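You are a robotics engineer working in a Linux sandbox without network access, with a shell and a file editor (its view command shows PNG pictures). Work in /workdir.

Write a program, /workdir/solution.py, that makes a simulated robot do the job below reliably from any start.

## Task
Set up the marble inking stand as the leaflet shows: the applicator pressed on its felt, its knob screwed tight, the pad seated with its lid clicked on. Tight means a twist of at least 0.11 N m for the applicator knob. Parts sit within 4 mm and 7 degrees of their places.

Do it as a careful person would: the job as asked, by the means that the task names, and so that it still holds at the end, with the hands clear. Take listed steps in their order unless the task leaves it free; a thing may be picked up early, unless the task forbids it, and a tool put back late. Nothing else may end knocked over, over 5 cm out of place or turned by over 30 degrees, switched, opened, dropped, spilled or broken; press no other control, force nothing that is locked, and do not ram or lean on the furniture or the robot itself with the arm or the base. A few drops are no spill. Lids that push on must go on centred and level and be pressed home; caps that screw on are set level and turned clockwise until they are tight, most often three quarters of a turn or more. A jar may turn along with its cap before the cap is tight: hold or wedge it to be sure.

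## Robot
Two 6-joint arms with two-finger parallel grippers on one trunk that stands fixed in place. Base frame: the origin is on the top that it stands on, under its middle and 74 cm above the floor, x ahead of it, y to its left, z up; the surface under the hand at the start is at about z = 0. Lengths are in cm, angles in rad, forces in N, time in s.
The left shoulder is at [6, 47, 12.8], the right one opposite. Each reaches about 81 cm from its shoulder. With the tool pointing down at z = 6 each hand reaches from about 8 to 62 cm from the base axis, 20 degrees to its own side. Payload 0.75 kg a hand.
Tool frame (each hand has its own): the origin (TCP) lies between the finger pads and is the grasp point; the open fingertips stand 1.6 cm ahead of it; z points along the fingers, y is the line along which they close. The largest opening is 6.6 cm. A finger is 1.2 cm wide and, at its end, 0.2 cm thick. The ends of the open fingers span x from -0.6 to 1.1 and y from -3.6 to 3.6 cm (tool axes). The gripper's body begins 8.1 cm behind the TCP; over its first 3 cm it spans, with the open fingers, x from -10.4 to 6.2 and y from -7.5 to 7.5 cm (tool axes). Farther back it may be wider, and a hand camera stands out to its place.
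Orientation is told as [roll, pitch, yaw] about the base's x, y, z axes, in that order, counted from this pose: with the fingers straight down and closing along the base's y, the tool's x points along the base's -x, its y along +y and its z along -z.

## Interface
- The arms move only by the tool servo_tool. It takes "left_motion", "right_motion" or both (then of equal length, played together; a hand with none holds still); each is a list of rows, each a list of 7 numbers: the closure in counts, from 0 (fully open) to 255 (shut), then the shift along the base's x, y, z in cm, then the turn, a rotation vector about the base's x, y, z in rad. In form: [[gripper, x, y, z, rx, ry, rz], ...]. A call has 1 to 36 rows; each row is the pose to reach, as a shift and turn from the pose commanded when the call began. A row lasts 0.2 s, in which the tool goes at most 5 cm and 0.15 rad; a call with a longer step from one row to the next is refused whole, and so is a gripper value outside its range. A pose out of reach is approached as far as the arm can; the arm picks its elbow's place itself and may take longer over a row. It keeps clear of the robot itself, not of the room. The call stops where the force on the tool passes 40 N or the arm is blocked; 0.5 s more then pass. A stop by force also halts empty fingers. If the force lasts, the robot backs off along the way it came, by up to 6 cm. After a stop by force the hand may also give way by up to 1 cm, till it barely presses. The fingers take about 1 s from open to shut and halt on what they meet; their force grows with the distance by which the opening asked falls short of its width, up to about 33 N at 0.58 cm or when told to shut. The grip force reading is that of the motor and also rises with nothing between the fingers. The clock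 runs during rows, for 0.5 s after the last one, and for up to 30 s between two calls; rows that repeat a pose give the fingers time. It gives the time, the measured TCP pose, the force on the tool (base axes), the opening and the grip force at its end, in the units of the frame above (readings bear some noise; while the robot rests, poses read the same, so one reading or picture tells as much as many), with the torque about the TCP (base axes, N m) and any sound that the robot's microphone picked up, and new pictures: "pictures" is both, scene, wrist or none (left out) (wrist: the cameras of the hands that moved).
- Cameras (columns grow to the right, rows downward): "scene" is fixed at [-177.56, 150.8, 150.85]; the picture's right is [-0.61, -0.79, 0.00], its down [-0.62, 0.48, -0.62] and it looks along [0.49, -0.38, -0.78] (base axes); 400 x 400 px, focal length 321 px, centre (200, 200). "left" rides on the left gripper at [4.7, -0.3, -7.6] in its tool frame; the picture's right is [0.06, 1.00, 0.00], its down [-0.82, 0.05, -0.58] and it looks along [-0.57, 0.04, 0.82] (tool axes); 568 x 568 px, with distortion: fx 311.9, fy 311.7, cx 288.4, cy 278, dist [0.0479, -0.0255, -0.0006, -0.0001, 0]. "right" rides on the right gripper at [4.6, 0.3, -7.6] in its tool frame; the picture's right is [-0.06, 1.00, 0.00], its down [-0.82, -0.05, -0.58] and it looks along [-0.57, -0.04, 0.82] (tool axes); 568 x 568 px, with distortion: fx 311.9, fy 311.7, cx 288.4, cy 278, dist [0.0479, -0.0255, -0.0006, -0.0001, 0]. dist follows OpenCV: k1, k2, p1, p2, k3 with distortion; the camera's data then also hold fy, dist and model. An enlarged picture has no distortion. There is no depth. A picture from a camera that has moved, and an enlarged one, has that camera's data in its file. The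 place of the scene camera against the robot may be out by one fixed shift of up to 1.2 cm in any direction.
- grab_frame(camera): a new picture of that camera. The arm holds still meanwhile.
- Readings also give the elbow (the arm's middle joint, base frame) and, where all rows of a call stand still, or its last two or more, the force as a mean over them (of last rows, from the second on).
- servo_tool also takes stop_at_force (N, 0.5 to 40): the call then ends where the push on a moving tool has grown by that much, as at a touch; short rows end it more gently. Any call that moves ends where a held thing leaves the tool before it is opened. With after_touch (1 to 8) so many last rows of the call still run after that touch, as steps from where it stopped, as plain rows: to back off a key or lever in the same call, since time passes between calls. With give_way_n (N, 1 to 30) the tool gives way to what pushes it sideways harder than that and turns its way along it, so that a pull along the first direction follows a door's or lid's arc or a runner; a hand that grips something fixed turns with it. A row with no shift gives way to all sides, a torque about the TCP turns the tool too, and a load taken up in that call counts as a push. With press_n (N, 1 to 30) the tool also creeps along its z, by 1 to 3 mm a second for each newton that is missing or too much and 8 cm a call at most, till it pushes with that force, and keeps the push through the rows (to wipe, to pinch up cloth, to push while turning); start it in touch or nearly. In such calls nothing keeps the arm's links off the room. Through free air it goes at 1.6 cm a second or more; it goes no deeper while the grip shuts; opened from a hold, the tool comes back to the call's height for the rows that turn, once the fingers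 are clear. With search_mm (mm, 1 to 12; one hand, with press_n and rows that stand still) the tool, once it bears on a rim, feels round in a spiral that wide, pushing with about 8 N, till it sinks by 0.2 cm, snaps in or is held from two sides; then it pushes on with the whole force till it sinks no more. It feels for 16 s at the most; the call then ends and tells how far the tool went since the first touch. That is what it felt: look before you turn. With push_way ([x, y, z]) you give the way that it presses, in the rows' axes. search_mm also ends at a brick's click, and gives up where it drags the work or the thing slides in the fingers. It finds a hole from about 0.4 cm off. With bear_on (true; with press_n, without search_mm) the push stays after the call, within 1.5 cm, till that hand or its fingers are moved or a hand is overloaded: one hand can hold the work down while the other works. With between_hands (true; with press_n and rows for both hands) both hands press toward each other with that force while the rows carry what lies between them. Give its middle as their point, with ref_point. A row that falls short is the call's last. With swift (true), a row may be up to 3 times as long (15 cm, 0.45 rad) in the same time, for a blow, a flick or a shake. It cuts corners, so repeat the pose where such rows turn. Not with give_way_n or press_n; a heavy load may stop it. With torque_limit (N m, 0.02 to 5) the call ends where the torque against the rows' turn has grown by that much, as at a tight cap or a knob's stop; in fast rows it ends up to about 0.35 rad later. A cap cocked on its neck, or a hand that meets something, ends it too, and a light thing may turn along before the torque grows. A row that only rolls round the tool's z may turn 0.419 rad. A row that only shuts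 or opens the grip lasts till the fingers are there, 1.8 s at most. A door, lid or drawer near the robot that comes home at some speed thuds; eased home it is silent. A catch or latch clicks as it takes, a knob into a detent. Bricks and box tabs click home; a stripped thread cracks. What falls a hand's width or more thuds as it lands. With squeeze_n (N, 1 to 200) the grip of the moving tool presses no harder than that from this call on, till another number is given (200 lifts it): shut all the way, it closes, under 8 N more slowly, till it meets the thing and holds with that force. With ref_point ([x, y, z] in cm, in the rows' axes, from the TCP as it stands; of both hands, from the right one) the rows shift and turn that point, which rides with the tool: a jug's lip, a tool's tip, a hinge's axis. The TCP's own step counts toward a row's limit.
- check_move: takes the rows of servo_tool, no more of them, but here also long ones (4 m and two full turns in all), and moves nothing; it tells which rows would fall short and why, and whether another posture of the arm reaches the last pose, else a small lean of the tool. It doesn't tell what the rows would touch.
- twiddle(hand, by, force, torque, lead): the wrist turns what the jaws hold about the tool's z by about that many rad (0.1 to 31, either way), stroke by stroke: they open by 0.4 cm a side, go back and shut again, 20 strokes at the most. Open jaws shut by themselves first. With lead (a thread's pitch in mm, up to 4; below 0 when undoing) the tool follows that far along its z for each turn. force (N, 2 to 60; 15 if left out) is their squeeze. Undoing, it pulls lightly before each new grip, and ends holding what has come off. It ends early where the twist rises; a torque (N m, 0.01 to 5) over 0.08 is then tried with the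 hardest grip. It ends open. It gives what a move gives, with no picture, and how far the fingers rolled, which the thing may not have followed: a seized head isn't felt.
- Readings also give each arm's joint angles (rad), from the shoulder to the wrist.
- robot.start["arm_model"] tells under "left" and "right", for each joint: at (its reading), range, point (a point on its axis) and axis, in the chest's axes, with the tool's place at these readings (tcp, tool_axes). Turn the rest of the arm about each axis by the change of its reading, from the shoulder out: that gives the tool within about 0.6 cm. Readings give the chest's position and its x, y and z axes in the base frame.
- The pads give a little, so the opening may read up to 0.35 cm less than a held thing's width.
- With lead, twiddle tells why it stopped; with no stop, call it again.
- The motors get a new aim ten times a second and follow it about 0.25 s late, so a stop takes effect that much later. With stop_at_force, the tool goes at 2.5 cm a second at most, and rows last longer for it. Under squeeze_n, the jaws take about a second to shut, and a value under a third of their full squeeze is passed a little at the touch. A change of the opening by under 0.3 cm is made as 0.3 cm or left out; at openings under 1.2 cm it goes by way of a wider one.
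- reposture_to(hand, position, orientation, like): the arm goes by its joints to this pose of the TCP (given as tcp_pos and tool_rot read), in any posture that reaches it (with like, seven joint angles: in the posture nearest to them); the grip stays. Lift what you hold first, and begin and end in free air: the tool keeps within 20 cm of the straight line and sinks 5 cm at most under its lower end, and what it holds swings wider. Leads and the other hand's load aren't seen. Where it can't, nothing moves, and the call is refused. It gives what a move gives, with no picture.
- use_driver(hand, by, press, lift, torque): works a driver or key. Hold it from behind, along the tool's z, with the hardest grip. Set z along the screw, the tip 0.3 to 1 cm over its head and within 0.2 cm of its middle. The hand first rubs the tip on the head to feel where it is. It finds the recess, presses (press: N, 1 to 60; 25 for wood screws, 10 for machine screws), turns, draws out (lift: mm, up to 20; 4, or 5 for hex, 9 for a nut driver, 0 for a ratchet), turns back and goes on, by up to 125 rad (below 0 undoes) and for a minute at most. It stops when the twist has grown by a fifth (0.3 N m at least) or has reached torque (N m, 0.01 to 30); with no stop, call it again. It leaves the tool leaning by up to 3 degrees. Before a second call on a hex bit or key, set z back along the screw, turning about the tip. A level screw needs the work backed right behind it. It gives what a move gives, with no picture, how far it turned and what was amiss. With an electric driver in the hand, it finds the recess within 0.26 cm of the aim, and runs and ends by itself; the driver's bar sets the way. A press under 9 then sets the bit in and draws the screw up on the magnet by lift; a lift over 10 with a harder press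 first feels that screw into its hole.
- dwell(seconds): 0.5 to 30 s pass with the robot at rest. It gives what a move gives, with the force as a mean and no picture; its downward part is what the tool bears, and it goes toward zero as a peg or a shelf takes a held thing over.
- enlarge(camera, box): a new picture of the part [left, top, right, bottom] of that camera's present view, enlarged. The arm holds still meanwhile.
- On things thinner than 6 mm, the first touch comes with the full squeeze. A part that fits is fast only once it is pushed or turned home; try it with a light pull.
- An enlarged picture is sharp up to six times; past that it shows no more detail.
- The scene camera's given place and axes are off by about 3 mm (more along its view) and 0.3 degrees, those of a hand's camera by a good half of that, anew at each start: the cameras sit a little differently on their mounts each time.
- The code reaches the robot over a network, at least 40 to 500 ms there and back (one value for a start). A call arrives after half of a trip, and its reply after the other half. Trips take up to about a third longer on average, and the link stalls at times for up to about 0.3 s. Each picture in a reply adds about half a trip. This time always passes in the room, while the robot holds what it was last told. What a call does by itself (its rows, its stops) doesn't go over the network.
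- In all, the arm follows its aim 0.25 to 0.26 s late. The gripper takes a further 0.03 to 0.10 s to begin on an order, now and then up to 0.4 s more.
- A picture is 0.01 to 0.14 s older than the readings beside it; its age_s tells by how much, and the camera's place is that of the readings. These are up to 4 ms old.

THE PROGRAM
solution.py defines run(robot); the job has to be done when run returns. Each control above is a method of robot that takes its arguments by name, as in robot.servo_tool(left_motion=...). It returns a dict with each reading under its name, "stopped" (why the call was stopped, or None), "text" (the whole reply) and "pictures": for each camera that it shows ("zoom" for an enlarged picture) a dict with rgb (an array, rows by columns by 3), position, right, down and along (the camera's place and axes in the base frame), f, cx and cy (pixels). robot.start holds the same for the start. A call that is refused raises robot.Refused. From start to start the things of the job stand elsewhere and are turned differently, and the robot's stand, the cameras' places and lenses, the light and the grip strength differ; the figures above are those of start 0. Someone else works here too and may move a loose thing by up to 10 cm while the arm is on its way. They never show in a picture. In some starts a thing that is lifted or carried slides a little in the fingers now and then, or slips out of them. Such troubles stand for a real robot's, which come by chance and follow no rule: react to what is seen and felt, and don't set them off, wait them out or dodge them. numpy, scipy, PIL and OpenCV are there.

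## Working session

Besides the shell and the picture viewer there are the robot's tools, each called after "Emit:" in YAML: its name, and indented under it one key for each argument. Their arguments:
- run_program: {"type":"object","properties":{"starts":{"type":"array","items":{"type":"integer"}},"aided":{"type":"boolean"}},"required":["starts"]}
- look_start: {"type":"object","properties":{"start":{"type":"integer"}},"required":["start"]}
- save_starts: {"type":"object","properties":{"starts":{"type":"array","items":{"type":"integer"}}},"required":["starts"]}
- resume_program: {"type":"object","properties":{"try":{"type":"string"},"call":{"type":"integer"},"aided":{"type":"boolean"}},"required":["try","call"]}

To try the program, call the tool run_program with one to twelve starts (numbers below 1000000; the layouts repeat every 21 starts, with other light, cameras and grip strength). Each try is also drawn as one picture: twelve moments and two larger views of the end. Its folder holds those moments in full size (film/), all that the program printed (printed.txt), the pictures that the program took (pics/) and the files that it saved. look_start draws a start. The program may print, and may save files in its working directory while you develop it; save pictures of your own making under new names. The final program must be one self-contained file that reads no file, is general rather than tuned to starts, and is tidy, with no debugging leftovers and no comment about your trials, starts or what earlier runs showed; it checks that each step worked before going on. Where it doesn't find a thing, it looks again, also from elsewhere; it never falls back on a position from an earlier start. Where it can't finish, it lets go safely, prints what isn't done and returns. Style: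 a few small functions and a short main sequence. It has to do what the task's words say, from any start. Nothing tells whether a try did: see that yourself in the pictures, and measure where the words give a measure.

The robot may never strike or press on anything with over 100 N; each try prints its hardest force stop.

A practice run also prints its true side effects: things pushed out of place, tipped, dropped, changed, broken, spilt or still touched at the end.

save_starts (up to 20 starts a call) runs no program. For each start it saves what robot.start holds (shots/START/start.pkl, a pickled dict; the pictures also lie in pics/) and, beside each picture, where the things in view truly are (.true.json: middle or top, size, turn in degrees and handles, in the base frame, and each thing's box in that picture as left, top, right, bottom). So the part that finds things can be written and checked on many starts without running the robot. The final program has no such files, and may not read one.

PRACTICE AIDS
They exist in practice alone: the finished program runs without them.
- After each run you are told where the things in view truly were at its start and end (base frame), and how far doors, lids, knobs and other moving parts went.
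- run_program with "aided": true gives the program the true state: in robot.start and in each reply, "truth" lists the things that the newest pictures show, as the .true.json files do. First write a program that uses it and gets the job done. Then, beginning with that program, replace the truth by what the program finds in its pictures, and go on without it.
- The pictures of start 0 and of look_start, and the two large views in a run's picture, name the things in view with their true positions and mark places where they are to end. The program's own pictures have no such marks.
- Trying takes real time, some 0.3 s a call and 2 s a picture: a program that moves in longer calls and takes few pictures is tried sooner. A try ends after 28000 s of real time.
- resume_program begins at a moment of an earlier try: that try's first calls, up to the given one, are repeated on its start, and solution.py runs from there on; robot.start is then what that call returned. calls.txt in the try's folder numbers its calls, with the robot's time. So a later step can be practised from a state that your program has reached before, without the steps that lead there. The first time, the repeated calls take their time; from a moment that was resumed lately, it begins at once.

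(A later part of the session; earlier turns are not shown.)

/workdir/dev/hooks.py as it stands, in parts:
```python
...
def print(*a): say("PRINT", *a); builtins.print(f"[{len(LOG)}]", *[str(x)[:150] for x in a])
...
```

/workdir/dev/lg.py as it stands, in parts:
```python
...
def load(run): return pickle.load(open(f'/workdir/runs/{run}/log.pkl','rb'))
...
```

```bash
cd /workdir; awk -F'[][]' '$2>=318 && $2<=420' runs/078_start447/out.txt | cut -c1-165; echo; cat /tmp/tw.py; python3 /tmp/tw.py 078_start447 334 360
```

```text
[320]    line_up [ 0.7 -0.3 -8.3  0.6 -0.4  0.2] st 0.96/0.24 est [-0.7  0.3 15.7] true [-0.5  0.3 16.   0.   1. ] Fz 0.8
[322]    line_up [ 0.5  1.4 -2.2  0.5 -0.2 -0.1] st 0.95/0.24 est [-0.5 -1.4  6.8] true [ 0. -1.  7.  0.  1.] Fz 0.6
[324]    line_up [-0.7  1.3 -2.1  0.2  0.   0. ] st 0.95/0.24 est [ 0.7 -1.3  6.9] true [ 1.  -1.3  7.   0.   0. ] Fz 0.3
[326]    line_up [-0.6 -1.4  3.  -0.3  0.4  0.1] st 0.95/0.24 est [ 0.6  1.4 12. ] true [ 1.1  1.8 13.   0.   0. ] Fz 1.0
[328]    line_up [-0.9 -1.5  4.  -0.4  0.5  0.1] st 0.96/0.24 est [ 0.9  1.5 13. ] true [ 1.1  1.8 14.   0.   0. ] Fz 0.8
[330]    line_up [-0.3  1.  -0.8 -0.2  0.   0.1] st 0.95/0.24 est [ 0.3 -1.   8.2] true [ 0. -1.  9.  0.  0.] Fz 0.5
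[334]    line_up [ 1.2 -0.3 -8.2  0.7 -0.5  0.1] st 0.95/0.24 est [-1.2  0.3 15.8] true [-1.5  0.7 16.   0.   1. ] Fz -0.6
[336]    line_up [-0.8 -0.6  1.4 -0.3  0.2 -0.3] st 0.95/0.23 est [ 0.8  0.6 10.4] true [ 0.8  0.9 11.   0.   0. ] Fz 0.8
[338]    insert [-1.2 -1.2  4.8 -0.7  0.5 -0.3] st 0.95/0.23 est [1.2 1.2 4.8] true [1.1 1.8 5.  0.  1. ] Fz 1.5
[358]   press lid [-2.2, -3.0, 24.1] 
[358] PRINT lid: the lid did not go home
[377] stand right [23.   4.6 -0.2 -0.  -0.   0.4] 0.82/0.91
[380]   locate lid 4 [ 28.6 -22.6   0.4] lean 8 su 0.84/1.00 [([28.4, -22.0, 1.1], 8)]
[380]   LOCATED lid (array([ 28.6, -22.6,   0.4]), 8) ([28.4, -22.0, 1.1], 8)
[384]    take lid moved [ 0.8 -0.4  1.7 -1.   0.7 -0.1] su 0.96/1.00 at [-1.9  1.2 95.1]
[387]    take lid moved [ 1.3  0.3 -0.4  0.1 -0.7  0.1] su 0.96/1.00 at [-1.1 -0.8 56. ]
[389]    take lid moved [ 0.9  0.3 -0.2  0.3 -0.1  0.1] su 0.96/1.00 at [-1.2  2.1 27.7]
[391]    take lid moved [ 0.1 -0.3 -0.1 -0.1 -0.1  0. ] su 0.97/1.00 at [ 0.3  0.4 27.6]
[393]   seize lid right lean 11 w 5.1 Fz 5.0 [-3.3  0.1  2.7]
[395]    hold lid [ 0.2 -0.1 -0.  -0.2 -0.2 -0.1] su 1.00/0.86 w 5.1 tips [-3.5  0.1  2.8]
[400]    line_up [  1.3   5.6 -16.4   1.2  -1.5   0.1] st 0.95/0.24 est [-1.3 -5.6  7.6] true [-0.8 -6.   8.   0.   2. ] Fz 0.4
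[402]    line_up [ 0.5 -0.7 -0.5  0.2 -0.5  0.1] st 0.95/0.23 est [-0.5  0.7  8.5] true [-0.5  0.3  9.   0.   1. ] Fz 1.2
[404]    line_up [ 0.2  0.  -2.   0.1 -0.1 -0. ] st 0.95/0.23 est [-0.2 -0.   7. ] true [-0.9 -0.6  8.   0.   0. ] Fz -0.3
[406]    insert [ 0.1 -0.1  0.3 -0.2  0.2 -0. ] st 0.94/0.23 est [-0.1  0.1  0.3] true [ 0.4 -0.   1.   0.   0. ] Fz 5.8
[413]   HEARD snap STOP None
[413]   press lid [1.4, 5.2, 12.4] snap

import pickle,sys,numpy as np
k,a,b=sys.argv[1],int(sys.argv[2]),int(sys.argv[3])
L=pickle.load(open(f'/workdir/runs/{k}/log.pkl','rb'))
for e in L[a-1:b]:
    if e['call']!='servo_tool': continue
    h='left' if 'left_motion' in e['args'] else 'right'
    m=e['args'][h+'_motion']
    if len(m)>1 or any(m[-1][1:]) or e['n']%5==0:
        print(e['n'],round(e['t'],1),len(m),np.round(m[-1],2).tolist(),e[h+'_tcp_pos'],e[h+'_tool_rot'][2],e[h+'_wrist_force'],e[h+'_moment'],e[h+'_gripper_width'],'w%.1f'%e['wall'])
335 830.4 13 [255.0, 0.1, -0.03, -0.92, 0.01, -0.0, -0.0] [26.13, 6.45, 5.61] -2.763 [3.5, 8.0, 0.8] [-0.13, 0.1, -0.02] 5.1 w1.8
337 832.6 4 [255.0, 0.02, -0.03, -1.1, 0.0, -0.0, -0.0] [26.16, 6.49, 5.05] -2.763 [1.9, 5.0, 1.5] [-0.12, 0.11, 0.04] 5.1 w1.0
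339 835.0 4 [255.0, -0.0, -0.0, -0.15, -0.0, 0.0, 0.0] [26.16, 6.48, 5.01] -2.763 [1.7, 4.4, 1.5] [-0.11, 0.04, -0.03] 5.1 w0.9
340 836.6 4 [255.0, 0.0, -0.0, -0.15, 0.0, -0.0, -0.0] [26.14, 6.51, 4.99] -2.765 [-0.5, 0.2, 2.0] [-0.14, 0.11, -0.05] 5.1 w0.9
341 838.3 4 [255.0, -0.0, -0.0, -0.15, -0.0, -0.0, -0.0] [26.17, 6.53, 4.88] -2.764 [1.2, 5.2, 5.9] [-0.33, 0.24, -0.05] 5.1 w0.9
342 840.0 4 [255.0, 0.0, -0.0, -0.15, -0.0, -0.0, -0.0] [26.18, 6.54, 4.88] -2.764 [1.8, 5.7, 5.9] [-0.32, 0.24, -0.05] 5.1 w1.0
343 841.7 4 [255.0, 0.0, -0.0, -0.15, 0.0, 0.0, -0.0] [26.18, 6.56, 4.88] -2.764 [1.5, 4.4, 6.7] [-0.35, 0.23, -0.07] 5.1 w1.0
344 843.4 4 [255.0, 0.0, 0.0, -0.15, 0.0, 0.0, -0.0] [26.19, 6.61, 4.86] -2.764 [1.3, 7.0, 10.1] [-0.42, 0.19, -0.02] 5.1 w1.1
345 845.0 4 [255.0, -0.0, -0.0, -0.15, -0.0, 0.0, -0.0] [26.18, 6.65, 4.86] -2.765 [1.6, 7.3, 9.5] [-0.42, 0.21, 0.0] 5.1 w1.1
346 846.7 4 [255.0, 0.0, -0.0, -0.15, -0.0, 0.0, -0.0] [26.16, 6.68, 4.86] -2.765 [0.9, 6.3, 11.0] [-0.44, 0.16, -0.05] 5.1 w1.0
347 848.3 4 [255.0, 0.0, 0.0, -0.15, -0.0, 0.0, 0.0] [26.15, 6.71, 4.86] -2.763 [0.9, 3.7, 11.2] [-0.41, 0.13, -0.06] 5.1 w1.0
348 850.1 4 [255.0, 0.0, 0.0, -0.15, 0.0, 0.0, -0.0] [26.17, 6.75, 4.87] -2.763 [1.0, 5.9, 13.2] [-0.47, 0.16, -0.04] 5.1 w1.1
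349 851.8 4 [255.0, -0.0, -0.0, -0.15, -0.0, -0.0, -0.0] [26.21, 6.77, 4.88] -2.763 [0.7, 3.5, 13.4] [-0.43, 0.18, -0.03] 5.1 w1.1
350 853.4 4 [255.0, 0.0, 0.0, -0.15, -0.0, 0.0, 0.0] [26.23, 6.77, 4.87] -2.763 [2.5, 3.6, 13.7] [-0.45, 0.15, -0.06] 5.1 w1.0
351 855.1 4 [255.0, 0.0, 0.0, -0.15, 0.0, -0.0, 0.0] [26.28, 6.79, 4.87] -2.765 [0.9, 4.5, 15.1] [-0.49, 0.1, -0.05] 5.1 w1.0
352 856.8 4 [255.0, -0.0, -0.0, -0.15, -0.0, 0.0, 0.0] [26.31, 6.83, 4.87] -2.765 [1.3, 4.9, 15.5] [-0.47, 0.11, -0.03] 5.1 w1.1
353 858.5 4 [255.0, 0.0, 0.0, -0.15, 0.0, -0.0, 0.0] [26.34, 6.84, 4.86] -2.765 [2.4, 3.9, 16.3] [-0.49, 0.13, -0.08] 5.1 w1.0
354 860.2 4 [255.0, 0.0, -0.0, -0.15, -0.0, -0.0, 0.0] [26.36, 6.85, 4.86] -2.765 [0.0, 0.5, 16.7] [-0.53, 0.07, -0.05] 5.1 w1.1
355 861.8 4 [255.0, -0.0, -0.0, -0.15, 0.0, -0.0, 0.0] [26.36, 6.86, 4.86] -2.765 [-0.1, -0.1, 18.4] [-0.58, 0.03, -0.08] 5.1 w1.1
356 863.5 4 [255.0, -0.0, 0.0, -0.15, 0.0, 0.0, -0.0] [26.4, 6.87, 4.85] -2.763 [-1.1, -1.0, 20.2] [-0.63, -0.01, -0.11] 5.1 w1.0
357 865.2 4 [255.0, -0.0, 0.0, -0.15, 0.0, 0.0, -0.0] [26.4, 6.88, 4.84] -2.763 [-1.7, -2.0, 22.0] [-0.64, 0.02, -0.1] 5.1 w1.0
358 866.9 4 [255.0, -0.0, -0.0, -0.15, -0.0, 0.0, -0.0] [26.4, 6.89, 4.84] -2.763 [-2.2, -3.0, 24.1] [-0.74, -0.07, -0.1] 5.1 w1.1
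359 868.2 2 [255.0, 0.0, -0.0, 0.25, -0.0, 0.0, -0.0] [26.4, 6.89, 4.84] -2.763 [-1.4, -0.6, 20.9] [-0.62, -0.08, -0.06] 5.1 w0.9
360 869.5 2 [255.0, -0.0, -0.0, 0.25, -0.0, -0.0, -0.0] [26.4, 6.89, 4.84] -2.763 [-1.0, -2.8, 18.5] [-0.32, -0.18, -0.06] 5.1 w0.7
```

```bash
cd /workdir; awk -F'[][]' '$2>=120 && $2<=200' runs/078_start468/out.txt | cut -c1-185; echo; awk -F'[][]' '$2>=40 && $2<=85' runs/078_start455/out.txt | cut -c1-185
```

```text
[120]    take knob moved [1.2 1.8 2.1 0.9 0.3 0. ] su 0.94/1.00 at [-3.2  0.6 65.1]
[122]    take knob moved [ 1.7  0.6  2.  -0.6 -1.4  0. ] su 0.81/1.00 at [-0.8 -0.8 36. ]
[124]   seize knob left lean 5 w 2.64 Fz 5.3 [-4.1 -1.9 15.5]
[126]    hold knob [ 0.6  0.1  1.3 -0.2 -1.3  0. ] su 0.94/0.64 w 2.64 tips [-3.3 -3.2 14.3]
[131]    line_up [-0.4  3.3 -2.6  0.2  0.5 -0.5] st 0.98/0.36 est [-1.5  2.9 24.4] true [-1.3  2.5 24.5 43.   1. ] Fz 3.2
[133]    line_up [-0.3 -2.8  1.4 -0.4  0.  -0. ] st 0.98/0.31 est [ 0.6 -2.8 13.4] true [ 0.  -2.3 13.5 43.   1. ] Fz 2.5
[135]    line_up [-0.5 -0.5  0.2 -0.1 -0.2 -0.2] st 0.98/0.30 est [-0.3 -0.6 12.2] true [-0.5 -1.  11.5 43.   1. ] Fz 2.0
[138]    work_onto_stud [-4.3 -4.5  1.6 -1.3  0.5 -0.6] st 0.98/0.27 est [-2.5 -5.7  8.1] true [-2.  -4.8  8.5 42.   8. ] Fz 12.5
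[139]    stroke 15 Mz 0.0 Fz 12.6 w 2.64 at [-8.   3.1 36.8]
[146] PRINT knob: the fingers missed
[159] survey {'stand': [22.1, 1.6], 'lid': [28.8, -22.9], 'pad': [7.4, -17.0], 'block': [16.5, 2.6], 'felt': [16.9, 2.3], 'knob': [16.7, 2.3]}
[163] stand right [23.   4.7 -0.2 -0.  -0.   0.4] 0.82/0.92
[163] INSPECT block True [ 0.7 -0.6  1.4] tilt 0.5 su 0.88/0.63 true [-0.5 -1.  -0.5  0.   0. ]
[167]   locate knob 4 [17.   2.6  2.6] lean 79 su 0.42/1.00 [([9.5, 9.4, 1.3], 76)]
[167]   locate knob 13 [10.9  6.9  2.2] lean 86 su 0.69/0.59 [([9.5, 9.4, 1.3], 76)]
[167]   locate knob 13 [17.1  2.7  2.5] lean 77 su 0.44/1.00 [([9.5, 9.4, 1.3], 76)]
[169]   locate knob 4 [20.1  3.9  1.8] lean 88 su 0.45/1.00 [([9.5, 9.4, 1.3], 76)]
[169]   locate knob 13 [10.4  8.3  1.3] lean 174 su 0.81/0.67 [([9.5, 9.4, 1.3], 76)]
[169]   locate knob 13 [20.1  3.9  1.8] lean 88 su 0.47/1.00 [([9.5, 9.4, 1.3], 76)]
[169]   LOCATED knob False ([9.5, 9.4, 1.3], 76)
[169] PRINT knob: the knob is not to be found
[179] survey {'stand': [23.2, 1.6], 'lid': [29.1, -22.9], 'pad': [7.8, -17.0], 'block': [16.5, 2.6], 'felt': [16.9, 2.3], 'knob': [7.4, 6.5]}
[181] stand left [21.   3.4  0.4 -0.1  0.   0.4] 0.84/0.96
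[181] INSPECT block True [0.6 0.6 1.6] tilt 4.8 su 0.85/0.60 true [-0.5 -1.  -0.5  0.   0. ]
[185]   locate knob 4 [8.1 7.6 2.1] lean 86 su 0.79/1.00 [([9.5, 9.4, 1.3], 76)]
[185]   LOCATED knob (array([8.1, 7.6, 2.1]), 86) ([9.5, 9.4, 1.3], 76)
[189]    take knob moved [ 11.   -1.4  -1.7  -4.3 -12.4   0. ] su 0.89/1.00 at [24.7 -5.5 93.4]
[192]    take knob moved [-0.1  1.2 -0.2  0.  -1.4  0. ] su 0.77/1.00 at [25.5  1.8 65.7]
[194]    take knob moved [-0.5  1.9 -0.2 -1.4  2.8 -0. ] su 0.79/1.00 at [26.   2.9 34.3]
[196]    take knob moved [ 0.1  0.2  0.7 -0.3  0.6  0. ] su 0.73/1.00 at [25.7 -0.8 30.4]
[198]   seize knob left lean 19 w 2.64 Fz 1.3 [ 5.3 -0.5 20.5]
[200]    hold knob [-1.6  0.  -0.4 -0.6  2.   0. ] su 0.63/0.71 w 2.64 tips [ 6.1 -0.2 21.2]

[42] INSPECT felt True [ 0.5  0.8 -2.2] tilt 0.8 su 1.00/1.00 true [0.  1.5 0.  0.  0. ]
[45]   locate knob 4 [21.8 28.5  1.2] lean 88 su 0.94/1.00 [([20.6, 27.0, 2.2], 90)]
[45]   LOCATED knob (array([21.8, 28.5,  1.2]), 88) ([20.6, 27.0, 2.2], 90)
[49]    take knob moved [-11.9 -18.3  22.8   3.7  -2.    0. ] su 0.02/1.00 at [-13.3   5.   72.9]
[49]   seize knob left lean 2 w 6.59 Fz 2.5 None
[49] PRINT knob: the knob has moved
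[51] stand left [21.6  0.4 -0.6  0.1 -0.   0.1] 1.00/0.91
[53]   locate knob 4 [0.  0.  2.1] lean 0 su 0.00/0.00 [([12.4, 31.8, 2.1], 78)]
[53]   locate knob 13 [23.3 19.8  0.1] lean 78 su 0.49/1.00 [([12.4, 31.8, 2.1], 78)]
[53]   locate knob 13 [23.3 19.8  0.1] lean 78 su 0.49/1.00 [([12.4, 31.8, 2.1], 78)]
[55]   locate knob 4 [0.  0.  2.1] lean 0 su 0.00/0.00 []
[55]   locate knob 13 [14.1  6.8  1.5] lean 92 su 0.18/0.76 []
[55]   locate knob 13 [14.1  6.8  1.5] lean 92 su 0.18/0.76 []
[55]   LOCATED knob False None
[55] PRINT knob: the knob is not to be found
[65] survey {'stand': [21.4, 3.0], 'lid': [0.8, -19.4], 'pad': [24.9, -35.9], 'block': [21.8, 20.1], 'felt': [16.4, -0.6], 'knob': [14.4, 34.5]}
[67] stand left [21.6  0.5 -0.7  0.1 -0.   0. ] 1.00/0.82
[70]   locate knob 4 [12.9 33.6  1.4] lean 84 su 0.91/1.00 [([12.4, 31.8, 2.1], 78)]
[70]   LOCATED knob (array([12.9, 33.6,  1.4]), 84) ([12.4, 31.8, 2.1], 78)
[74]    take knob moved [-5.  -1.4  3.4  0.1 -9.1  0. ] su 0.95/1.00 at [26.5 -1.8 89.5]
[77]    take knob moved [ 4.4 -1.7 -0.3  0.2 -0.7 -0. ] su 0.90/1.00 at [24.5 -1.2 62.6]
[79]    take knob moved [-0.  -2.5  0.3 -0.9  2.8  0. ] su 0.71/1.00 at [26.  -3.4 29.8]
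[81]    take knob moved [-1.7  0.1  0.1  0.8 -1.1  0. ] su 0.70/1.00 at [26.9 -0.1 28.6]
[83]   seize knob left lean 21 w 2.67 Fz 6.5 [ 6.2 -0.4 23.7]
[85]    hold knob [-0.2  0.2  0.  -0.9  2.7  0. ] su 0.65/0.74 w 2.67 tips [ 5.3 -0.6 23.9]
```

```bash
cd /workdir; grep -h "work_onto_stud" runs/07[78]_*/out.txt runs/06[5-9]_*/out.txt runs/05[0-9]_*/out.txt | cut -c1-140 | awk '{$2="";print}' | head -70; echo; grep -h -A0 "insert \[" runs/07[78]_*/out.txt | cut -c1-130 | awk 'NR%3==0' | head -5
```

```text
[144]  [-0.3 0.5 -0.7 0.4 1.1 -0.4] st 0.98/0.28 est [-0.3 -0.5 5.8] true [-1.4 -0.1 6.5 78. 0. ] Fz 7.8
[168]  [-0.4 -1.3 -0.6 -0. -0.4 -0.5] st 1.00/0.17 est [1.2 0.6 5.9] true [ 1. 0. 6.5 -54. 1. ] Fz 8.5
[207]  [-0.2 1.4 -0.7 0.2 -0.1 -0.6] st 0.97/0.35 est [-1.3 -0.6 5.8] true [ -0.4 -2.2 6.5 -45. 1. ] Fz 10.2
[191]  [-0.9 -1.8 -0.1 0.1 0.2 -0.6] st 0.99/0.24 est [1.1 1.7 6.4] true [ 0.9 1.3 6.5 18. 2. ] Fz 8.2
[142]  [ 1.6 -0.6 -0.2 -0. -0.3 -0.1] st 1.00/0.23 est [0.7 1.5 6.3] true [ 0.8 1.1 6.5 -53. 0. ] Fz 11.7
[236]  [ 0.9 2. 0.9 0.7 -0.2 0. ] st 0.98/0.29 est [-0.2 -2.2 7.4] true [ -1.9 -3.8 8.5 -53. 4. ] Fz 7.3
[322]  [-1.5 -0.8 -1.5 0.1 0.7 -0.5] st 0.95/0.29 est [ 0.1 -1.7 5. ] true [ 0.2 -0.8 6.5 -13. 0. ] Fz 7.2
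[148]  [-1.4 -1. -0.3 -0.1 0.1 -0.5] st 0.98/0.28 est [-1. -1.3 6.2] true [-0.9 -2. 6.5 43. 0. ] Fz 11.7
[212]  [ 0.6 0.8 -0.3 0.3 -0.5 -0.4] st 1.00/0.21 est [-0.4 0.9 6.2] true [-1.1 1.4 6.5 -5. 0. ] Fz 9.4
[164]  [-1. 0.4 -0.8 0.2 0.2 -0.2] st 0.98/0.31 est [ 0.6 -0.9 5.7] true [ -0.1 -1.4 6.5 -15. 1. ] Fz 6.3
[146]  [-1.7 0.9 -0.5 0.4 -0.1 -0.1] st 0.99/0.24 est [1.9 0.3 6. ] true [ 0.8 1.7 6.5 30. 0. ] Fz 7.0
[144]  [ 1.6 0.6 -0.4 0.2 -0.6 -0. ] st 0.99/0.29 est [0.3 1.7 6.1] true [ -1. 1.1 6.5 -82. 0. ] Fz 9.5
[149]  [-0.6 -0.9 0.9 -0.3 -0. -2.2] st 1.00/0.19 est [1. 0.5 7.4] true [ 0.1 1. 6.5 69. 1. ] Fz 8.5
[151]  [-1.4 -1.2 -0.1 -0.1 0.3 -0.4] st 0.98/0.27 est [-0.9 -1.6 6.4] true [-0.9 -2. 6.5 42. 1. ] Fz 11.6
[145]  [ 1.2 0.2 -0.1 0.3 -0.5 -0.1] st 0.98/0.29 est [-1.2 0.4 6.4] true [ -1. 0. 6.5 -50. 0. ] Fz 8.0
[163]  [ 1.4 -2. 0.4 -0.6 -0.3 0. ] st 0.99/0.27 est [-0.1 2.4 6.9] true [-0.7 1.6 6.5 5. 3. ] Fz 10.4
[179]  [-0.2 -1.3 -0.3 -0.3 0.2 -0.6] st 0.99/0.25 est [0. 1.3 6.2] true [ 0. 1.5 6.5 37. 1. ] Fz 9.0
[150]  [-0.4 -1.6 -0.8 -0.5 0.2 -0.6] st 1.00/0.24 est [ 1.6 -0.2 5.7] true [0.7 0.2 6.5 1. 0. ] Fz 10.2
[204]  [ 0.7 -1.5 -0.2 -0.5 -0.3 -0.2] st 1.00/0.17 est [1.3 1. 6.3] true [ 0.2 0.4 6.5 -84. 0. ] Fz 8.0
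[142]  [-0.8 -1.4 -0.3 -0.2 0.3 -0.1] st 1.00/0.22 est [1.3 1.1 6.2] true [ 0.9 -0.1 6.5 -7. 0. ] Fz 9.4
[174]  [-0.5 -0.7 -0.1 0.1 -0. 0.1] st 1.00/0.19 est [0.8 0.4 6.4] true [ 0.2 -0.4 6.5 -66. 1. ] Fz 9.6
[142]  [-1.4 0.9 -0.6 0.4 0.3 -0.2] st 1.00/0.23 est [1.4 1. 5.9] true [ 1.4 0.8 6.5 82. 0. ] Fz 8.4
[138]  [-4.3 -4.5 1.6 -1.3 0.5 -0.6] st 0.98/0.27 est [-2.5 -5.7 8.1] true [-2. -4.8 8.5 42. 8. ] Fz 12.5
[249]  [ 0.8 -1.2 -0.2 0.3 0.4 -1. ] st 0.97/0.28 est [-0.9 -1.1 6.3] true [-0.9 -2. 6.5 59. 1. ] Fz 11.0
[131]  [-0.8 1. -0.2 -0. 0.1 -0.6] st 0.98/0.32 est [ 0. -1.3 6.3] true [ -0.3 -0.5 6.5 -45. 0. ] Fz 8.4
[154]  [-1.5 -1.3 -0.2 -0.5 0.1 -0.6] st 0.98/0.26 est [-1. -1.7 6.3] true [-0.9 -2. 6.5 71. 1. ] Fz 8.7
[182]  [-0.9 -1.3 -0.1 -0.2 0.2 -0.5] st 1.00/0.21 est [1. 1.2 6.4] true [ 1.5 0.5 6.5 15. 1. ] Fz 11.0
[146]  [ 1.2 -1.6 -0.1 -0.6 -0.4 -0.4] st 0.99/0.23 est [1.7 1. 6.4] true [ 1.5 -0.2 6.5 -51. 0. ] Fz 10.6
[174]  [-0.6 -0.5 -1.6 -0.7 -0.2 0.2] st 0.98/0.29 est [0.4 0.6 4.9] true [ 0.2 -1.6 6.5 -56. 0. ] Fz 5.0
[194]  [ 0.8 1.3 -0.5 0.3 -0.4 -0.5] st 1.00/0.21 est [-0.8 1.2 6. ] true [ -0.8 0.5 6.5 -15. 0. ] Fz 11.2
[129]  [-1.3 0.5 -0.7 0.4 -0. -0.8] st 0.98/0.27 est [ 0.8 -1.2 5.8] true [ 0.7 -0.2 6.5 -43. 0. ] Fz 5.9
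[171]  [-1.1 1. -0.4 0.1 0.3 -0.2] st 0.99/0.25 est [ 1.5 -0.1 6.1] true [ 0.9 0.3 6.5 -37. 0. ] Fz 12.2
[144]  [ 0.8 -0.3 0.2 0. -0.3 -0.2] st 0.99/0.29 est [0.6 0.6 6.7] true [ -0.2 -0.3 6.5 -77. 0. ] Fz 9.0
[156]  [ 0.9 -0.9 -0.4 -0.1 -0.1 -0.3] st 0.99/0.28 est [-0.3 1.2 6.1] true [-0.4 0.3 6.5 6. 0. ] Fz 7.3
[145]  [-1.3 -0.8 -0.1 -0.4 0.3 -0.5] st 1.00/0.25 est [ 1. -1.1 6.4] true [ 0.7 0.2 6.5 -9. 0. ] Fz 11.1
[174]  [ 0.3 -1.1 -0.2 -0.6 -0.1 -0.4] st 1.00/0.19 est [1. 0.6 6.3] true [ 0.2 0.4 6.5 -44. 1. ] Fz 8.8
[160]  [-1.2 -0.7 -1.4 0. 0.5 -0.1] st 1.00/0.22 est [0.8 1.1 5.1] true [ 0.5 0.4 6.5 36. 0. ] Fz 8.5
[219]  [ 1.7 0.3 -0.2 -0.1 -1. -0.3] st 0.98/0.30 est [-1.6 0.6 6.3] true [ -1. 0. 6.5 -49. 0. ] Fz 9.8
[257]  [ 0.1 -0.4 -0.4 -0.3 0.1 -0.4] st 0.99/0.23 est [-0.1 0.4 6.1] true [-0.1 -0.5 6.5 -8. 1. ] Fz 7.8
[219]  [ 0.1 -1.4 -0.3 -0.1 -0.1 -0.2] st 1.00/0.19 est [1.3 0.5 6.2] true [ 0.1 -0.7 6.5 -81. 0. ] Fz 12.6
[183]  [-0.8 -1.8 -0.5 -0.2 -0.3 -0.3] st 1.00/0.22 est [1.4 1.4 6. ] true [ 1.4 0.6 6.5 -13. 0. ] Fz 8.2
[220]  [-0.2 -1.3 0. -0.1 0.1 -0.5] st 1.00/0.35 est [ 1.1 -0.6 6.5] true [ 0.8 -0.7 6.5 4. 1. ] Fz 12.7
[204]  [-0.8 0.7 -0.8 0.2 0.2 0. ] st 1.00/0.23 est [0.9 0.5 5.7] true [ -0. -0.1 6.5 -83. 0. ] Fz 4.2
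[178]  [ 1.9 1. -0.3 0.7 -1.2 -0.9] st 0.98/0.29 est [-1.2 -1.8 6.2] true [-0.8 -0.7 6.5 51. 0. ] Fz 9.8
[199]  [-0.4 -1.5 -0.1 -0. -0.3 -0.3] st 1.00/0.19 est [1.3 0.7 6.4] true [ 1. 1. 6.5 -53. 0. ] Fz 9.8
[228]  [-0.5 3.4 2.3 1.1 0.4 -0.3] st 0.97/0.36 est [-3.1 -1.4 8.8] true [ -2.4 -0.8 8.5 -47. 1. ] Fz 12.2
[231]  [ 0.6 -0.1 -0.4 0.9 0.3 -0.7] st 0.97/0.35 est [-0.1 0.6 6.1] true [ 0.1 1.1 6.5 -47. 0. ] Fz 10.1
[212]  [-0.8 -0.7 -0.3 -0.3 0. -0.4] st 0.99/0.22 est [0.9 0.6 6.2] true [ 0.8 0.7 6.5 13. 0. ] Fz 12.8
[186]  [-1.8 -1. -0.1 -0.2 0.4 -0.2] st 0.98/0.28 est [-1.3 -1.6 6.4] true [-0.7 -1.3 6.5 44. 1. ] Fz 10.1
[167]  [ 0.7 -0.1 -0.1 -0.1 -0.5 -0.2] st 0.98/0.30 est [-0.6 0.4 6.4] true [ 0. 0. 6.5 -49. 0. ] Fz 5.4
[198]  [ 0.6 -0.4 -0.5 -0.3 -0. -0.6] st 0.99/0.23 est [-0.6 0.3 6. ] true [ -1. 0.5 6.5 -10. 1. ] Fz 11.7
[156]  [-0.7 -1.2 -0.3 0.1 -0. -0.2] st 1.00/0.21 est [1.1 0.9 6.2] true [ 0.9 -0.1 6.5 -7. 0. ] Fz 8.5
[253]  [ 0.9 -0.2 -0.2 -0.3 -0.2 -0.5] st 0.99/0.35 est [0.5 0.8 6.3] true [ 0.6 0.7 6.5 -70. 0. ] Fz 8.6
[187]  [-0.5 -1.1 0.1 -0.3 0.2 -0. ] st 1.00/0.18 est [1.1 0.4 6.6] true [ 0. 0. 6.5 -63. 0. ] Fz 8.9
[195]  [-0.2 1.4 -0.1 0.6 -0.1 -0.1] st 0.96/0.35 est [-1.2 -0.6 6.4] true [ -0.4 -0.6 6.5 -47. 0. ] Fz 9.5
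[177]  [-1.2 -1.2 -1.3 0.1 -0. -0.3] st 0.99/0.23 est [1.3 1.1 5.2] true [ 1.5 0.5 6.5 19. 2. ] Fz 8.9
[157]  [-1.7 -1. -0.3 -0.1 0.4 -0.3] st 0.98/0.26 est [-1.3 -1.5 6.2] true [-0.5 -1. 6.5 42. 1. ] Fz 9.9

[297]    insert [ 0.8  0.1  1.5  0.4 -0.4  0.2] st 0.92/0.24 est [0.8 0.1 1.5] true [1.  0.6 2.  0.  2. ] Fz 10.6
--
[284]    insert [ 0.6 -0.4  0.9 -0.1 -0.2  0.3] st 0.84/0.25 est [-0.6  0.4  0.9] true [ 0. -0.  1.  1.  0.] Fz 12.1
--
[313]    insert [ 0.1  0.   0.1  0.3  0.1 -0.2] st 0.91/0.24 est [-0.1 -0.   0.1] true [ 0.9  0.5 -1.   1.   0. ] Fz 10.0
```

```bash
cd /workdir; python3 - <<'E'
import pickle,glob,numpy as np
np.set_printoptions(precision=1,suppress=True,linewidth=200)
for d in sorted(glob.glob('runs/07[78]_*')+glob.glob('runs/04[234]_*')):
    try: ev=pickle.load(open(d+'/events.pkl','rb'))
    except Exception: continue
    out=[]
    for i,e in enumerate(ev):
        if e['shape']=='lid' and e['kind']=='insert': out.append(str(e['est'][:3])+(' L' + str(ev[i-1]['est'][:3])))
    t=open(d+'/out.txt').read()
    print(d[5:],' | '.join(out), 'FAIL' if 'did not go home' in t else '')
E
```

```text
042_start105 [0.7 0.6 0.3] L[0.3 0.  8.8] 
042_start109 [0.7 0.4 0.2] L[-0.1 -0.3  9.1] 
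042_start110 [0.2 0.1 0.1] L[-0.2  0.5 10. ] 
042_start112 [0.2 1.6 0.3] L[0.5 0.  9.3] 
042_start121 [0.3 0.2 0.2] L[-0.5 -0.2  9. ] 
042_start122 [ 0.8 -1.4  0.3] L[0.7 0.2 9.8] 
042_start123 [0.4 0.4 0.4] L[-0.3  0.1  7.5] 
042_start124 [-0.5 -0.8 -0. ] L[-0.5 -0.2  8.2] 
043_start106 [-0.7  0.3  0.2] L[ 0.1 -0.1  8.2] 
043_start107 [-1.  -0.1  0.1] L[0.2 0.  9.1] 
043_start108 [-1.2 -0.2  0.1] L[-0.5  0.1  7.8] 
043_start111 [-0.1 -0.4  0.8] L[ 0.3  0.  11.4] 
043_start113 [-0.5 -0.1  0.3] L[-0.5 -0.  10.1] 
043_start114 [-0.   0.2  0.1] L[ 0.2 -0.2  9.4] 
043_start115 [-0.5 -0.2  0.1] L[0.3 0.3 9.7] 
043_start116 [0.4 0.6 0. ] L[ 0.1 -0.2  8.7] 
043_start117 [0.1 0.2 0.2] L[0.2 0.  9.5] 
043_start118  
043_start119 [0.  1.1 0.2] L[-0.5 -0.2  7.5] 
043_start120  
044_start210 [0.6 0.6 0.3] L[-0.   0.1 10.2] 
044_start211  
044_start212 [-0.8 -0.4 -0.1] L[0.4 0.4 8.6] 
044_start213  
044_start214 [0.7 0.  0.3] L[ 0.6  0.3 10.4] 
044_start215 [-0.4 -0.4  0.2] L[-0.7  0.7 10.2] 
044_start216 [1.  0.5 3.6] L[ 0.5 -0.2  8.4] 
044_start217 [-0.8  0.7  0.3] L[-0.5  0.4  8.2] | [ 0.2  0.4 -1. ] L[-0.2 -0.6  8.3] 
044_start218 [ 0.2 -0.1  0.2] L[ 0.2 -0.   8. ] 
044_start219 [0.7 0.8 0. ] L[0.  0.6 8.3] 
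044_start220 [-0.7 -0.1  0.1] L[0.  0.5 9. ] 
044_start221 [0.9 0.7 3.1] L[0.1 0.1 8.9] 
077_start441 [0.5 0.6 0.2] L[0.3 0.3 8.3] 
077_start442 [-1.   0.8  0.1] L[-0.5  0.3  8.6] 
077_start443 [0.  0.4 0.1] L[-0.5 -0.   8.8] 
077_start444 [0.1 0.3 0.1] L[0.1 0.2 8.9] 
077_start445 [ 0.5 -0.4  0.1] L[ 0.2 -0.2  9.9] 
077_start446 [-0.2 -0.   0.1] L[-0.4  0.5  7.4] 
077_start447 [-0.1 -0.   1.7] L[ 0.4  0.3 10.4] 
077_start448 [0.1 1.3 0.2] L[0.  0.2 8.9] 
077_start449  
077_start450 [0.7 1.  0.2] L[ 0.6 -0.1  8.8] 
077_start451 [-1.2 -0.2  0.2] L[-0.7  0.1  9.4] 
077_start452 [-0.5  0.3  0.1] L[-0.4 -0.2  9.7] 
078_start447 [1.2 1.2 4.8] L[ 0.8  0.6 10.4] | [-0.1  0.1  0.3] L[-0.2 -0.   7. ] FAIL
078_start453 [-0.7 -0.3  0.1] L[-0.3 -0.7  9.1] 
078_start454  
078_start455 [0.1 0.8 0.1] L[-0.   0.1  8. ] 
078_start456 [ 0.4 -0.3  3.5] L[ 0.3 -0.3 10.8] 
078_start457 [0.  0.9 0.1] L[-0.6  0.7  9.6] 
078_start458 [-0.5 -1.2  0.1] L[-0.4 -0.3  9.6] 
078_start459 [0.3 0.1 0.2] L[-0.1 -0.2  9. ] 
078_start460 [ 0.7 -1.1 -0.1] L[-0.1 -0.4  8.3] 
078_start468 [-0.6  0.9  3.1] L[-0.6  1.  11. ] 
078_start470 [0.3 0.1 0.4] L[ 0.3 -0.6  8.7] 
078_start489 [-0.1 -0.2  2.9] L[ 0.2  0.1 11.1] 
```

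```bash
cd /workdir; f=$(grep -l "^\[236\]    work_onto_stud" runs/07[78]_*/out.txt); echo $f; awk -F'[][]' '$2>=226 && $2<=300' $f | cut -c1-150; python3 /tmp/tw.py 078_start468 135 147
```

```text
runs/077_start446/out.txt
[227]    line_up [-1.1  0.2  1.  -0.4 -0.2  0.1] st 0.98/0.30 est [ 1.1  0.2 13. ] true [  0.2  -0.8  14.5 -58.    0. ] Fz 1.3
[229]    line_up [-1.1 -0.3  0.2 -0.3  0.   0.1] st 0.98/0.31 est [ 0.9  0.6 12.2] true [  0.2  -0.8  13.5 -58.    1. ] Fz 2.3
[231]    line_up [ 0.8 -1.4  0.4 -0.3 -0.   0. ] st 0.97/0.30 est [-1.2  1.1 12.4] true [ -2.4   0.3  13.5 -58.    1. ] Fz 1.5
[233]    line_up [ 0.6 -0.   0.6  0.   0.1 -0. ] st 0.98/0.30 est [-0.6 -0.2 12.6] true [ -2.6  -1.9  13.5 -54.    1. ] Fz 2.2
[236]    work_onto_stud [ 0.9  2.   0.9  0.7 -0.2  0. ] st 0.98/0.29 est [-0.2 -2.2  7.4] true [ -1.9  -3.8   8.5 -53.    4. ] Fz 7.3
[237]    stroke 15 Mz 0.07 Fz 7.7 w 2.66 at [-6.2  0.4 38.3]
[241] PRINT knob: the fingers missed
[255] survey {'stand': [20.4, -1.9], 'lid': [20.7, -17.3], 'pad': [3.9, -16.6], 'block': [26.8, -3.2], 'felt': [26.5, -4.5], 'knob': [26.7, -4.1]}
[257] stand right [21.8 -2.8  0.1  0.   0.   2.8] 0.90/0.90
[257] INSPECT block True [1.1 1.  4.1] tilt 0.6 su 0.84/0.63 true [ 0.2 -0.8 -0.5  0.   0. ]
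[261]   locate knob 4 [27.7 -4.7  3.3] lean 82 su 0.44/1.00 [([33.8, -11.3, 1.3], 78)]
[261]   locate knob 13 [ 32.8 -11.7   2.2] lean 170 su 0.75/0.67 [([33.8, -11.3, 1.3], 78)]
[261]   locate knob 13 [27.7 -4.7  3.4] lean 82 su 0.45/1.00 [([33.8, -11.3, 1.3], 78)]
[263]   locate knob 4 [ 33.6 -12.3   0.7] lean 81 su 0.94/1.00 [([33.8, -11.3, 1.3], 78)]
[263]   LOCATED knob (array([ 33.6, -12.3,   0.7]), 81) ([33.8, -11.3, 1.3], 78)
[267]    take knob moved [-2.4 -0.4 -0.  -1.3 -8.1  0. ] su 0.83/1.00 at [28.8 -1.6 92.8]
[270]    take knob moved [ 2.8 -2.1 -0.4 -1.8  1.5 -0. ] su 0.68/1.00 at [26.9 -2.8 61.5]
[272]    take knob moved [-3.1 -1.6  0.8  1.4 -0.3 -0. ] su 0.65/1.00 at [27.3 -3.6 27.8]
[274]    take knob moved [-0.8  0.5  0.5  0.1  1.7  0. ] su 0.67/1.00 at [26.9 -1.4 29.1]
[276]   seize knob right lean 19 w 2.62 Fz 1.5 [ 7.4  0.1 21.7]
[278]    hold knob [ 0.7 -0.8 -1.3 -0.1  1.6 -0. ] su 0.66/0.73 w 2.62 tips [ 6.   0.8 23.2]
[281]    hold knob [-1.7 -0.7  0.2 -0.2  3.3 -0. ] su 0.67/0.72 w 2.62 tips [ 6.3  0.6 23.4]
[283]    set_down [-73.5   6.   49.4   1.3   3.1   1.6] st 0.99/0.46 est [124.9  60.7  26.4] true [124.9  62.1  27.5 -77.    1. ] Fz 2.3
[285]    set_down [-28.3  -2.7  25.4  -0.1   0.8   0.2] st 1.00/0.48 est [94.8 25.8  2.4] true [ 95.5  27.2   3.5 -79.    2. ] Fz 2.9
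[286]    hold knob [ 0.3 -0.7 -0.1  0.2 -0.1  0. ] su 0.67/0.73 w 2.62 tips [ 6.   0.8 23.4]
[288]    set_down [-2.2  0.2 11.  -0.2  0.3 -0.1] st 1.00/0.42 est [ 84.3   1.8 -12. ] true [ 85.5   3.  -11.5 -82.    3. ] Fz 2.5
[295]   locate knob 4 [18.5 -1.6  4.2] lean 170 su 0.96/1.00 [([18.6, -0.6, 3.3], 0)]
[295]   LOCATED knob (array([18.5, -1.6,  3.1]), 6) ([18.6, -0.6, 3.3], 0)
[299]    take knob moved [ 0.1 -2.   1.3  1.5 -1.5  0. ] su 0.86/1.00 at [ -0.5  -3.5 101.7]
136 259.3 3 [255.0, -0.02, -0.06, -0.75, -0.0, -0.0, -0.0] [16.86, 2.42, 8.21] 1.547 [-0.1, -1.1, 10.9] [0.31, 0.03, -0.05] 2.64 w0.4
137 262.4 12 [255.0, -0.0, 0.0, -0.1, 0.0, 0.0, 0.0] [16.81, 2.13, 8.12] 1.541 [1.0, -4.2, 12.5] [0.12, 0.05, -0.04] 2.64 w1.0
139 267.4 15 [255.0, 0.0, -0.0, -0.08, -0.05, -0.2, -1.99] [16.0, 2.55, 8.07] -0.459 [-3.7, 6.7, 12.6] [0.2, -0.06, 0.0] 2.64 w1.6
140 268.8 3 [85.0, -0.0, 0.0, -0.0, -0.0, 0.0, 0.0] [16.53, 2.72, 7.19] -0.455 [-1.2, 3.3, 1.1] [0.11, 0.1, 0.02] 4.42 w0.4
141 273.6 21 [85.0, 0.02, 0.09, 5.12, 0.07, 0.18, 1.95] [16.85, 2.8, 11.03] 1.508 [0.0, -2.8, -3.3] [-0.14, -0.12, -0.03] 4.42 w0.8
142 276.4 11 [85.0, 0.01, 0.02, -4.2, -0.0, -0.0, -0.0] [16.89, 2.85, 8.47] 1.511 [-0.1, -1.2, 3.1] [0.18, 0.01, -0.04] 4.42 w0.5
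143 279.8 14 [85.0, -0.02, -0.15, 0.03, 0.0, -0.0, -0.0] [16.82, 2.46, 8.37] 1.51 [0.2, -1.1, 3.3] [0.13, 0.05, 0.01] 4.42 w0.7
144 283.2 14 [85.0, 0.03, 0.13, 0.1, 0.0, -0.0, 0.0] [16.83, 2.51, 8.62] 1.512 [0.7, -2.0, 2.7] [0.16, 0.05, -0.01] 4.42 w0.7
145 286.4 13 [85.0, 0.03, 0.09, -0.08, 0.0, -0.0, -0.0] [16.84, 2.61, 8.61] 1.512 [-0.1, -0.8, 3.4] [0.15, 0.06, 0.0] 4.42 w0.6
146 288.2 3 [255.0, 0.0, 0.0, 0.0, -0.0, 0.0, -0.0] [16.86, 2.66, 8.47] 1.512 [0.3, -0.7, 2.0] [0.09, -0.02, -0.02] 0.0 w0.4
147 289.6 3 [197.0, -0.0, 0.0, -0.0, -0.0, 0.0, 0.0] [16.85, 2.68, 8.43] 1.512 [0.4, -2.0, 2.6] [0.15, 0.0, -0.03] 1.5 w0.3
```

```bash
cd /workdir; ls dev /tmp/*.py | tr '\n' ' '; ls runs | grep ^048 | head -3; ls runs/$(ls runs | grep ^048 | head -1); cat dev/ed.py
```

```text
/tmp/a.py /tmp/a1.py /tmp/a2.py /tmp/a3.py /tmp/b.py /tmp/b1.py /tmp/b2.py /tmp/b3.py /tmp/b4.py /tmp/b5.py /tmp/b6.py /tmp/b7.py /tmp/b8.py /tmp/b9.py /tmp/c.py /tmp/c1.py /tmp/c2.py /tmp/c3.py /tmp/c4.py /tmp/d.py /tmp/e.py /tmp/e1.py /tmp/e2.py /tmp/e3.py /tmp/exp.py /tmp/f.py /tmp/felt_drop.py /tmp/g.py /tmp/h.py /tmp/i.py /tmp/j.py /tmp/k.py /tmp/k2.py /tmp/k3.py /tmp/k4.py /tmp/k5.py /tmp/k6.py /tmp/lib.py /tmp/mk.py /tmp/old.py /tmp/p0.py /tmp/p1.py /tmp/p2.py /tmp/p3.py /tmp/p4.py /tmp/p5.py /tmp/p6.py /tmp/p7.py /tmp/p8.py /tmp/raw.py /tmp/s1.py /tmp/s2.py /tmp/spot.py /tmp/sq.py /tmp/t1.py /tmp/t2.py /tmp/t3.py /tmp/t4.py /tmp/tw.py /tmp/v1.py /tmp/v2.py /tmp/vA.py /tmp/vB.py /tmp/vS.py /tmp/x1.py /tmp/x2.py /tmp/x3.py  dev: acc.py base.py bench.py bond.py bond2.py bond3.py bond4.py bondlab.py bondlib.py bondlog.py bondlog2.py build.py chain.py ds.py dv.py ed.py fake.py felt_drop.py feltlog.py fit0.py hooks.py inject.py inject2.py knob_off.py leaf.py lg.py mont.py padray.py seat.py seat2.py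 show.py slips.py slow.py stress.py summ.py trk.py 048_start401
048_start402
048_start403
calls.txt
events.pkl
film
film.png
log.pkl
out.txt
pics
printed.txt
solution.py
def sub(p,a,b):
    import glob
    p=glob.glob(f'/workdir/src/{p}*')[0] if p[0].isdigit() else '/workdir/'+p
    s=open(p).read(); assert s.count(a)==1,(p,a,s.count(a)); open(p,'w').write(s.replace(a,b))
def between_marks(p,a,b,new):
    import glob
    p=glob.glob(f'/workdir/src/{p}*')[0] if p[0].isdigit() else '/workdir/'+p
    s=open(p).read(); i=s.index(a); j=s.index(b,i+1) if b else len(s); open(p,'w').write(s[:i]+new+s[j:])
```

```bash
cd /workdir; cat dev/knob_off.py; grep -h "work_onto_stud\|PRINT" runs/048_*/out.txt | cut -c1-135 | head -30
```

```text
STEPS = STEPS[:4]
_line_up0, OFFS = line_up, []
def line_up(bench, hand, seat, slack):
    ok = _line_up0(bench, hand, seat, slack)
    if ok and hand.load is KNOB and not OFFS:
        k = int(hand.robot.start["pictures"]["scene"]["rgb"].sum()) % 8
        d = 0.25 * np.array([math.cos(k * math.pi / 4), math.sin(k * math.pi / 4)])
        OFFS.append(d); say("OFF", d)
        hand.swoop(tool_at(hand, shift(*d, hover_height(hand)) @ seat), hand.stand[:3, 2])
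    return ok
[190]    work_onto_stud [-2.7 -0.5  1.6  0.4  0.5 -0.3] st 0.97/0.35 est [-0.8 -2.6  8.1] true [-0.7 -2.8  8.5 84.   1. ] Fz 10.7
[193]    work_onto_stud [-1.5 -0.1  1.4  0.6  0.6 -0.5] st 0.97/0.35 est [-0.6 -1.4  7.9] true [-0.2 -2.   8.5 84.   0. ] Fz 12.7
[262] PRINT The inking stand is set up.
[48] PRINT knob: the knob has moved
[101] PRINT block: the left arm was stopped: stopped in row 4 (left hand): the held thing left the tool; the commanded pose is now the 
[175]    work_onto_stud [ 0.  -1.4 -0.4 -0.2  0.1 -0.3] st 1.00/0.24 est [0.1 1.4 6.1] true [ -0.6   1.7   6.5 -57.    0. ] Fz 9.3
[263] PRINT The inking stand is set up.
[68] PRINT knob: the left arm fell short
[152]    work_onto_stud [ 1.8 -5.   2.5 -0.7 -1.  -0.4] st 0.99/0.27 est [5.1 1.4 9. ] true [  4.    0.3   8.5 -40.    4. ] Fz 12.5
[155]    work_onto_stud [-0.2 -4.   2.7 -0.9 -1.  -0.7] st 1.00/0.25 est [ 4.  -0.5  9.2] true [  2.4  -1.3   8.5 -41.    3. ] Fz 11.2
[158]    work_onto_stud [-0.7  0.7 -0.9 -0.5 -1.  -2.7] st 0.99/0.23 est [-0.7 -0.6  5.6] true [ -0.4  -0.4   6.5 -63.    1. ] Fz 9.4
[229] PRINT The inking stand is set up.
[118] PRINT block: the block has moved
[227]    work_onto_stud [ 3.4  4.5  0.2  0.8 -0.2 -0.1] st 0.98/0.28 est [-1.5 -5.4  6.7] true [ -1.7  -5.5   7.5 -59.   10. ] Fz 8.3
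[232] PRINT knob: the fingers missed
[311]    work_onto_stud [-0.1 -2.2  1.7 -1.1  1.1 -0.3] st 0.95/0.31 est [ 0.8 -2.1  8.2] true [  1.3   0.2   6.5 -39.    0. ] Fz 7.8
[314]    work_onto_stud [ 0.1 -1.4  1.3 -1.5  0.9 -0.1] st 0.96/0.31 est [ 0.7 -1.2  7.8] true [  0.9   1.1   6.5 -38.    0. ] Fz 9.3
[393] PRINT The inking stand is set up.
[91] PRINT block: the block has moved
[168]    work_onto_stud [-1.  -1.1  0.1 -0.1  0.3 -0.6] st 0.98/0.30 est [-0.5 -1.4  6.6] true [-1.1 -1.4  6.5 45.   0. ] Fz 12.4
[236] PRINT The inking stand is set up.
[185] PRINT block: the block does not sit in its place
[262]    work_onto_stud [ 0.4  0.3 -0.1  0.5 -0.4 -0.2] st 1.00/0.18 est [0.2 0.4 6.4] true [ -1.5   0.7   6.5 -71.    0. ] Fz 8.5
[354] PRINT The inking stand is set up.
[146]    work_onto_stud [-0.1 -0.9  0.   0.1  0.5 -0.6] st 0.99/0.33 est [0.6 0.7 6.5] true [ -0.5   0.5   6.5 -45.    0. ] Fz 6.3
[247] PRINT The inking stand is set up.
[171]    work_onto_stud [-2.1  0.3 -0.3  0.7  0.5 -0.4] st 0.99/0.25 est [1.9 1.  6.2] true [ 1.   1.3  6.5 28.   1. ] Fz 7.7
[253] PRINT The inking stand is set up.
[147]    work_onto_stud [ 5.  -1.7  2.   0.2 -0.8 -0.3] st 0.99/0.30 est [4.2 3.3 8.5] true [  2.9   2.6   8.5 -85.    5. ] Fz 10.0
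[150]    work_onto_stud [ 1.  -0.3 -0.4  0.1 -0.9 -0.4] st 0.99/0.28 est [0.8 0.7 6.1] true [ -0.5   0.2   6.5 -86.    0. ] Fz 11.3
```

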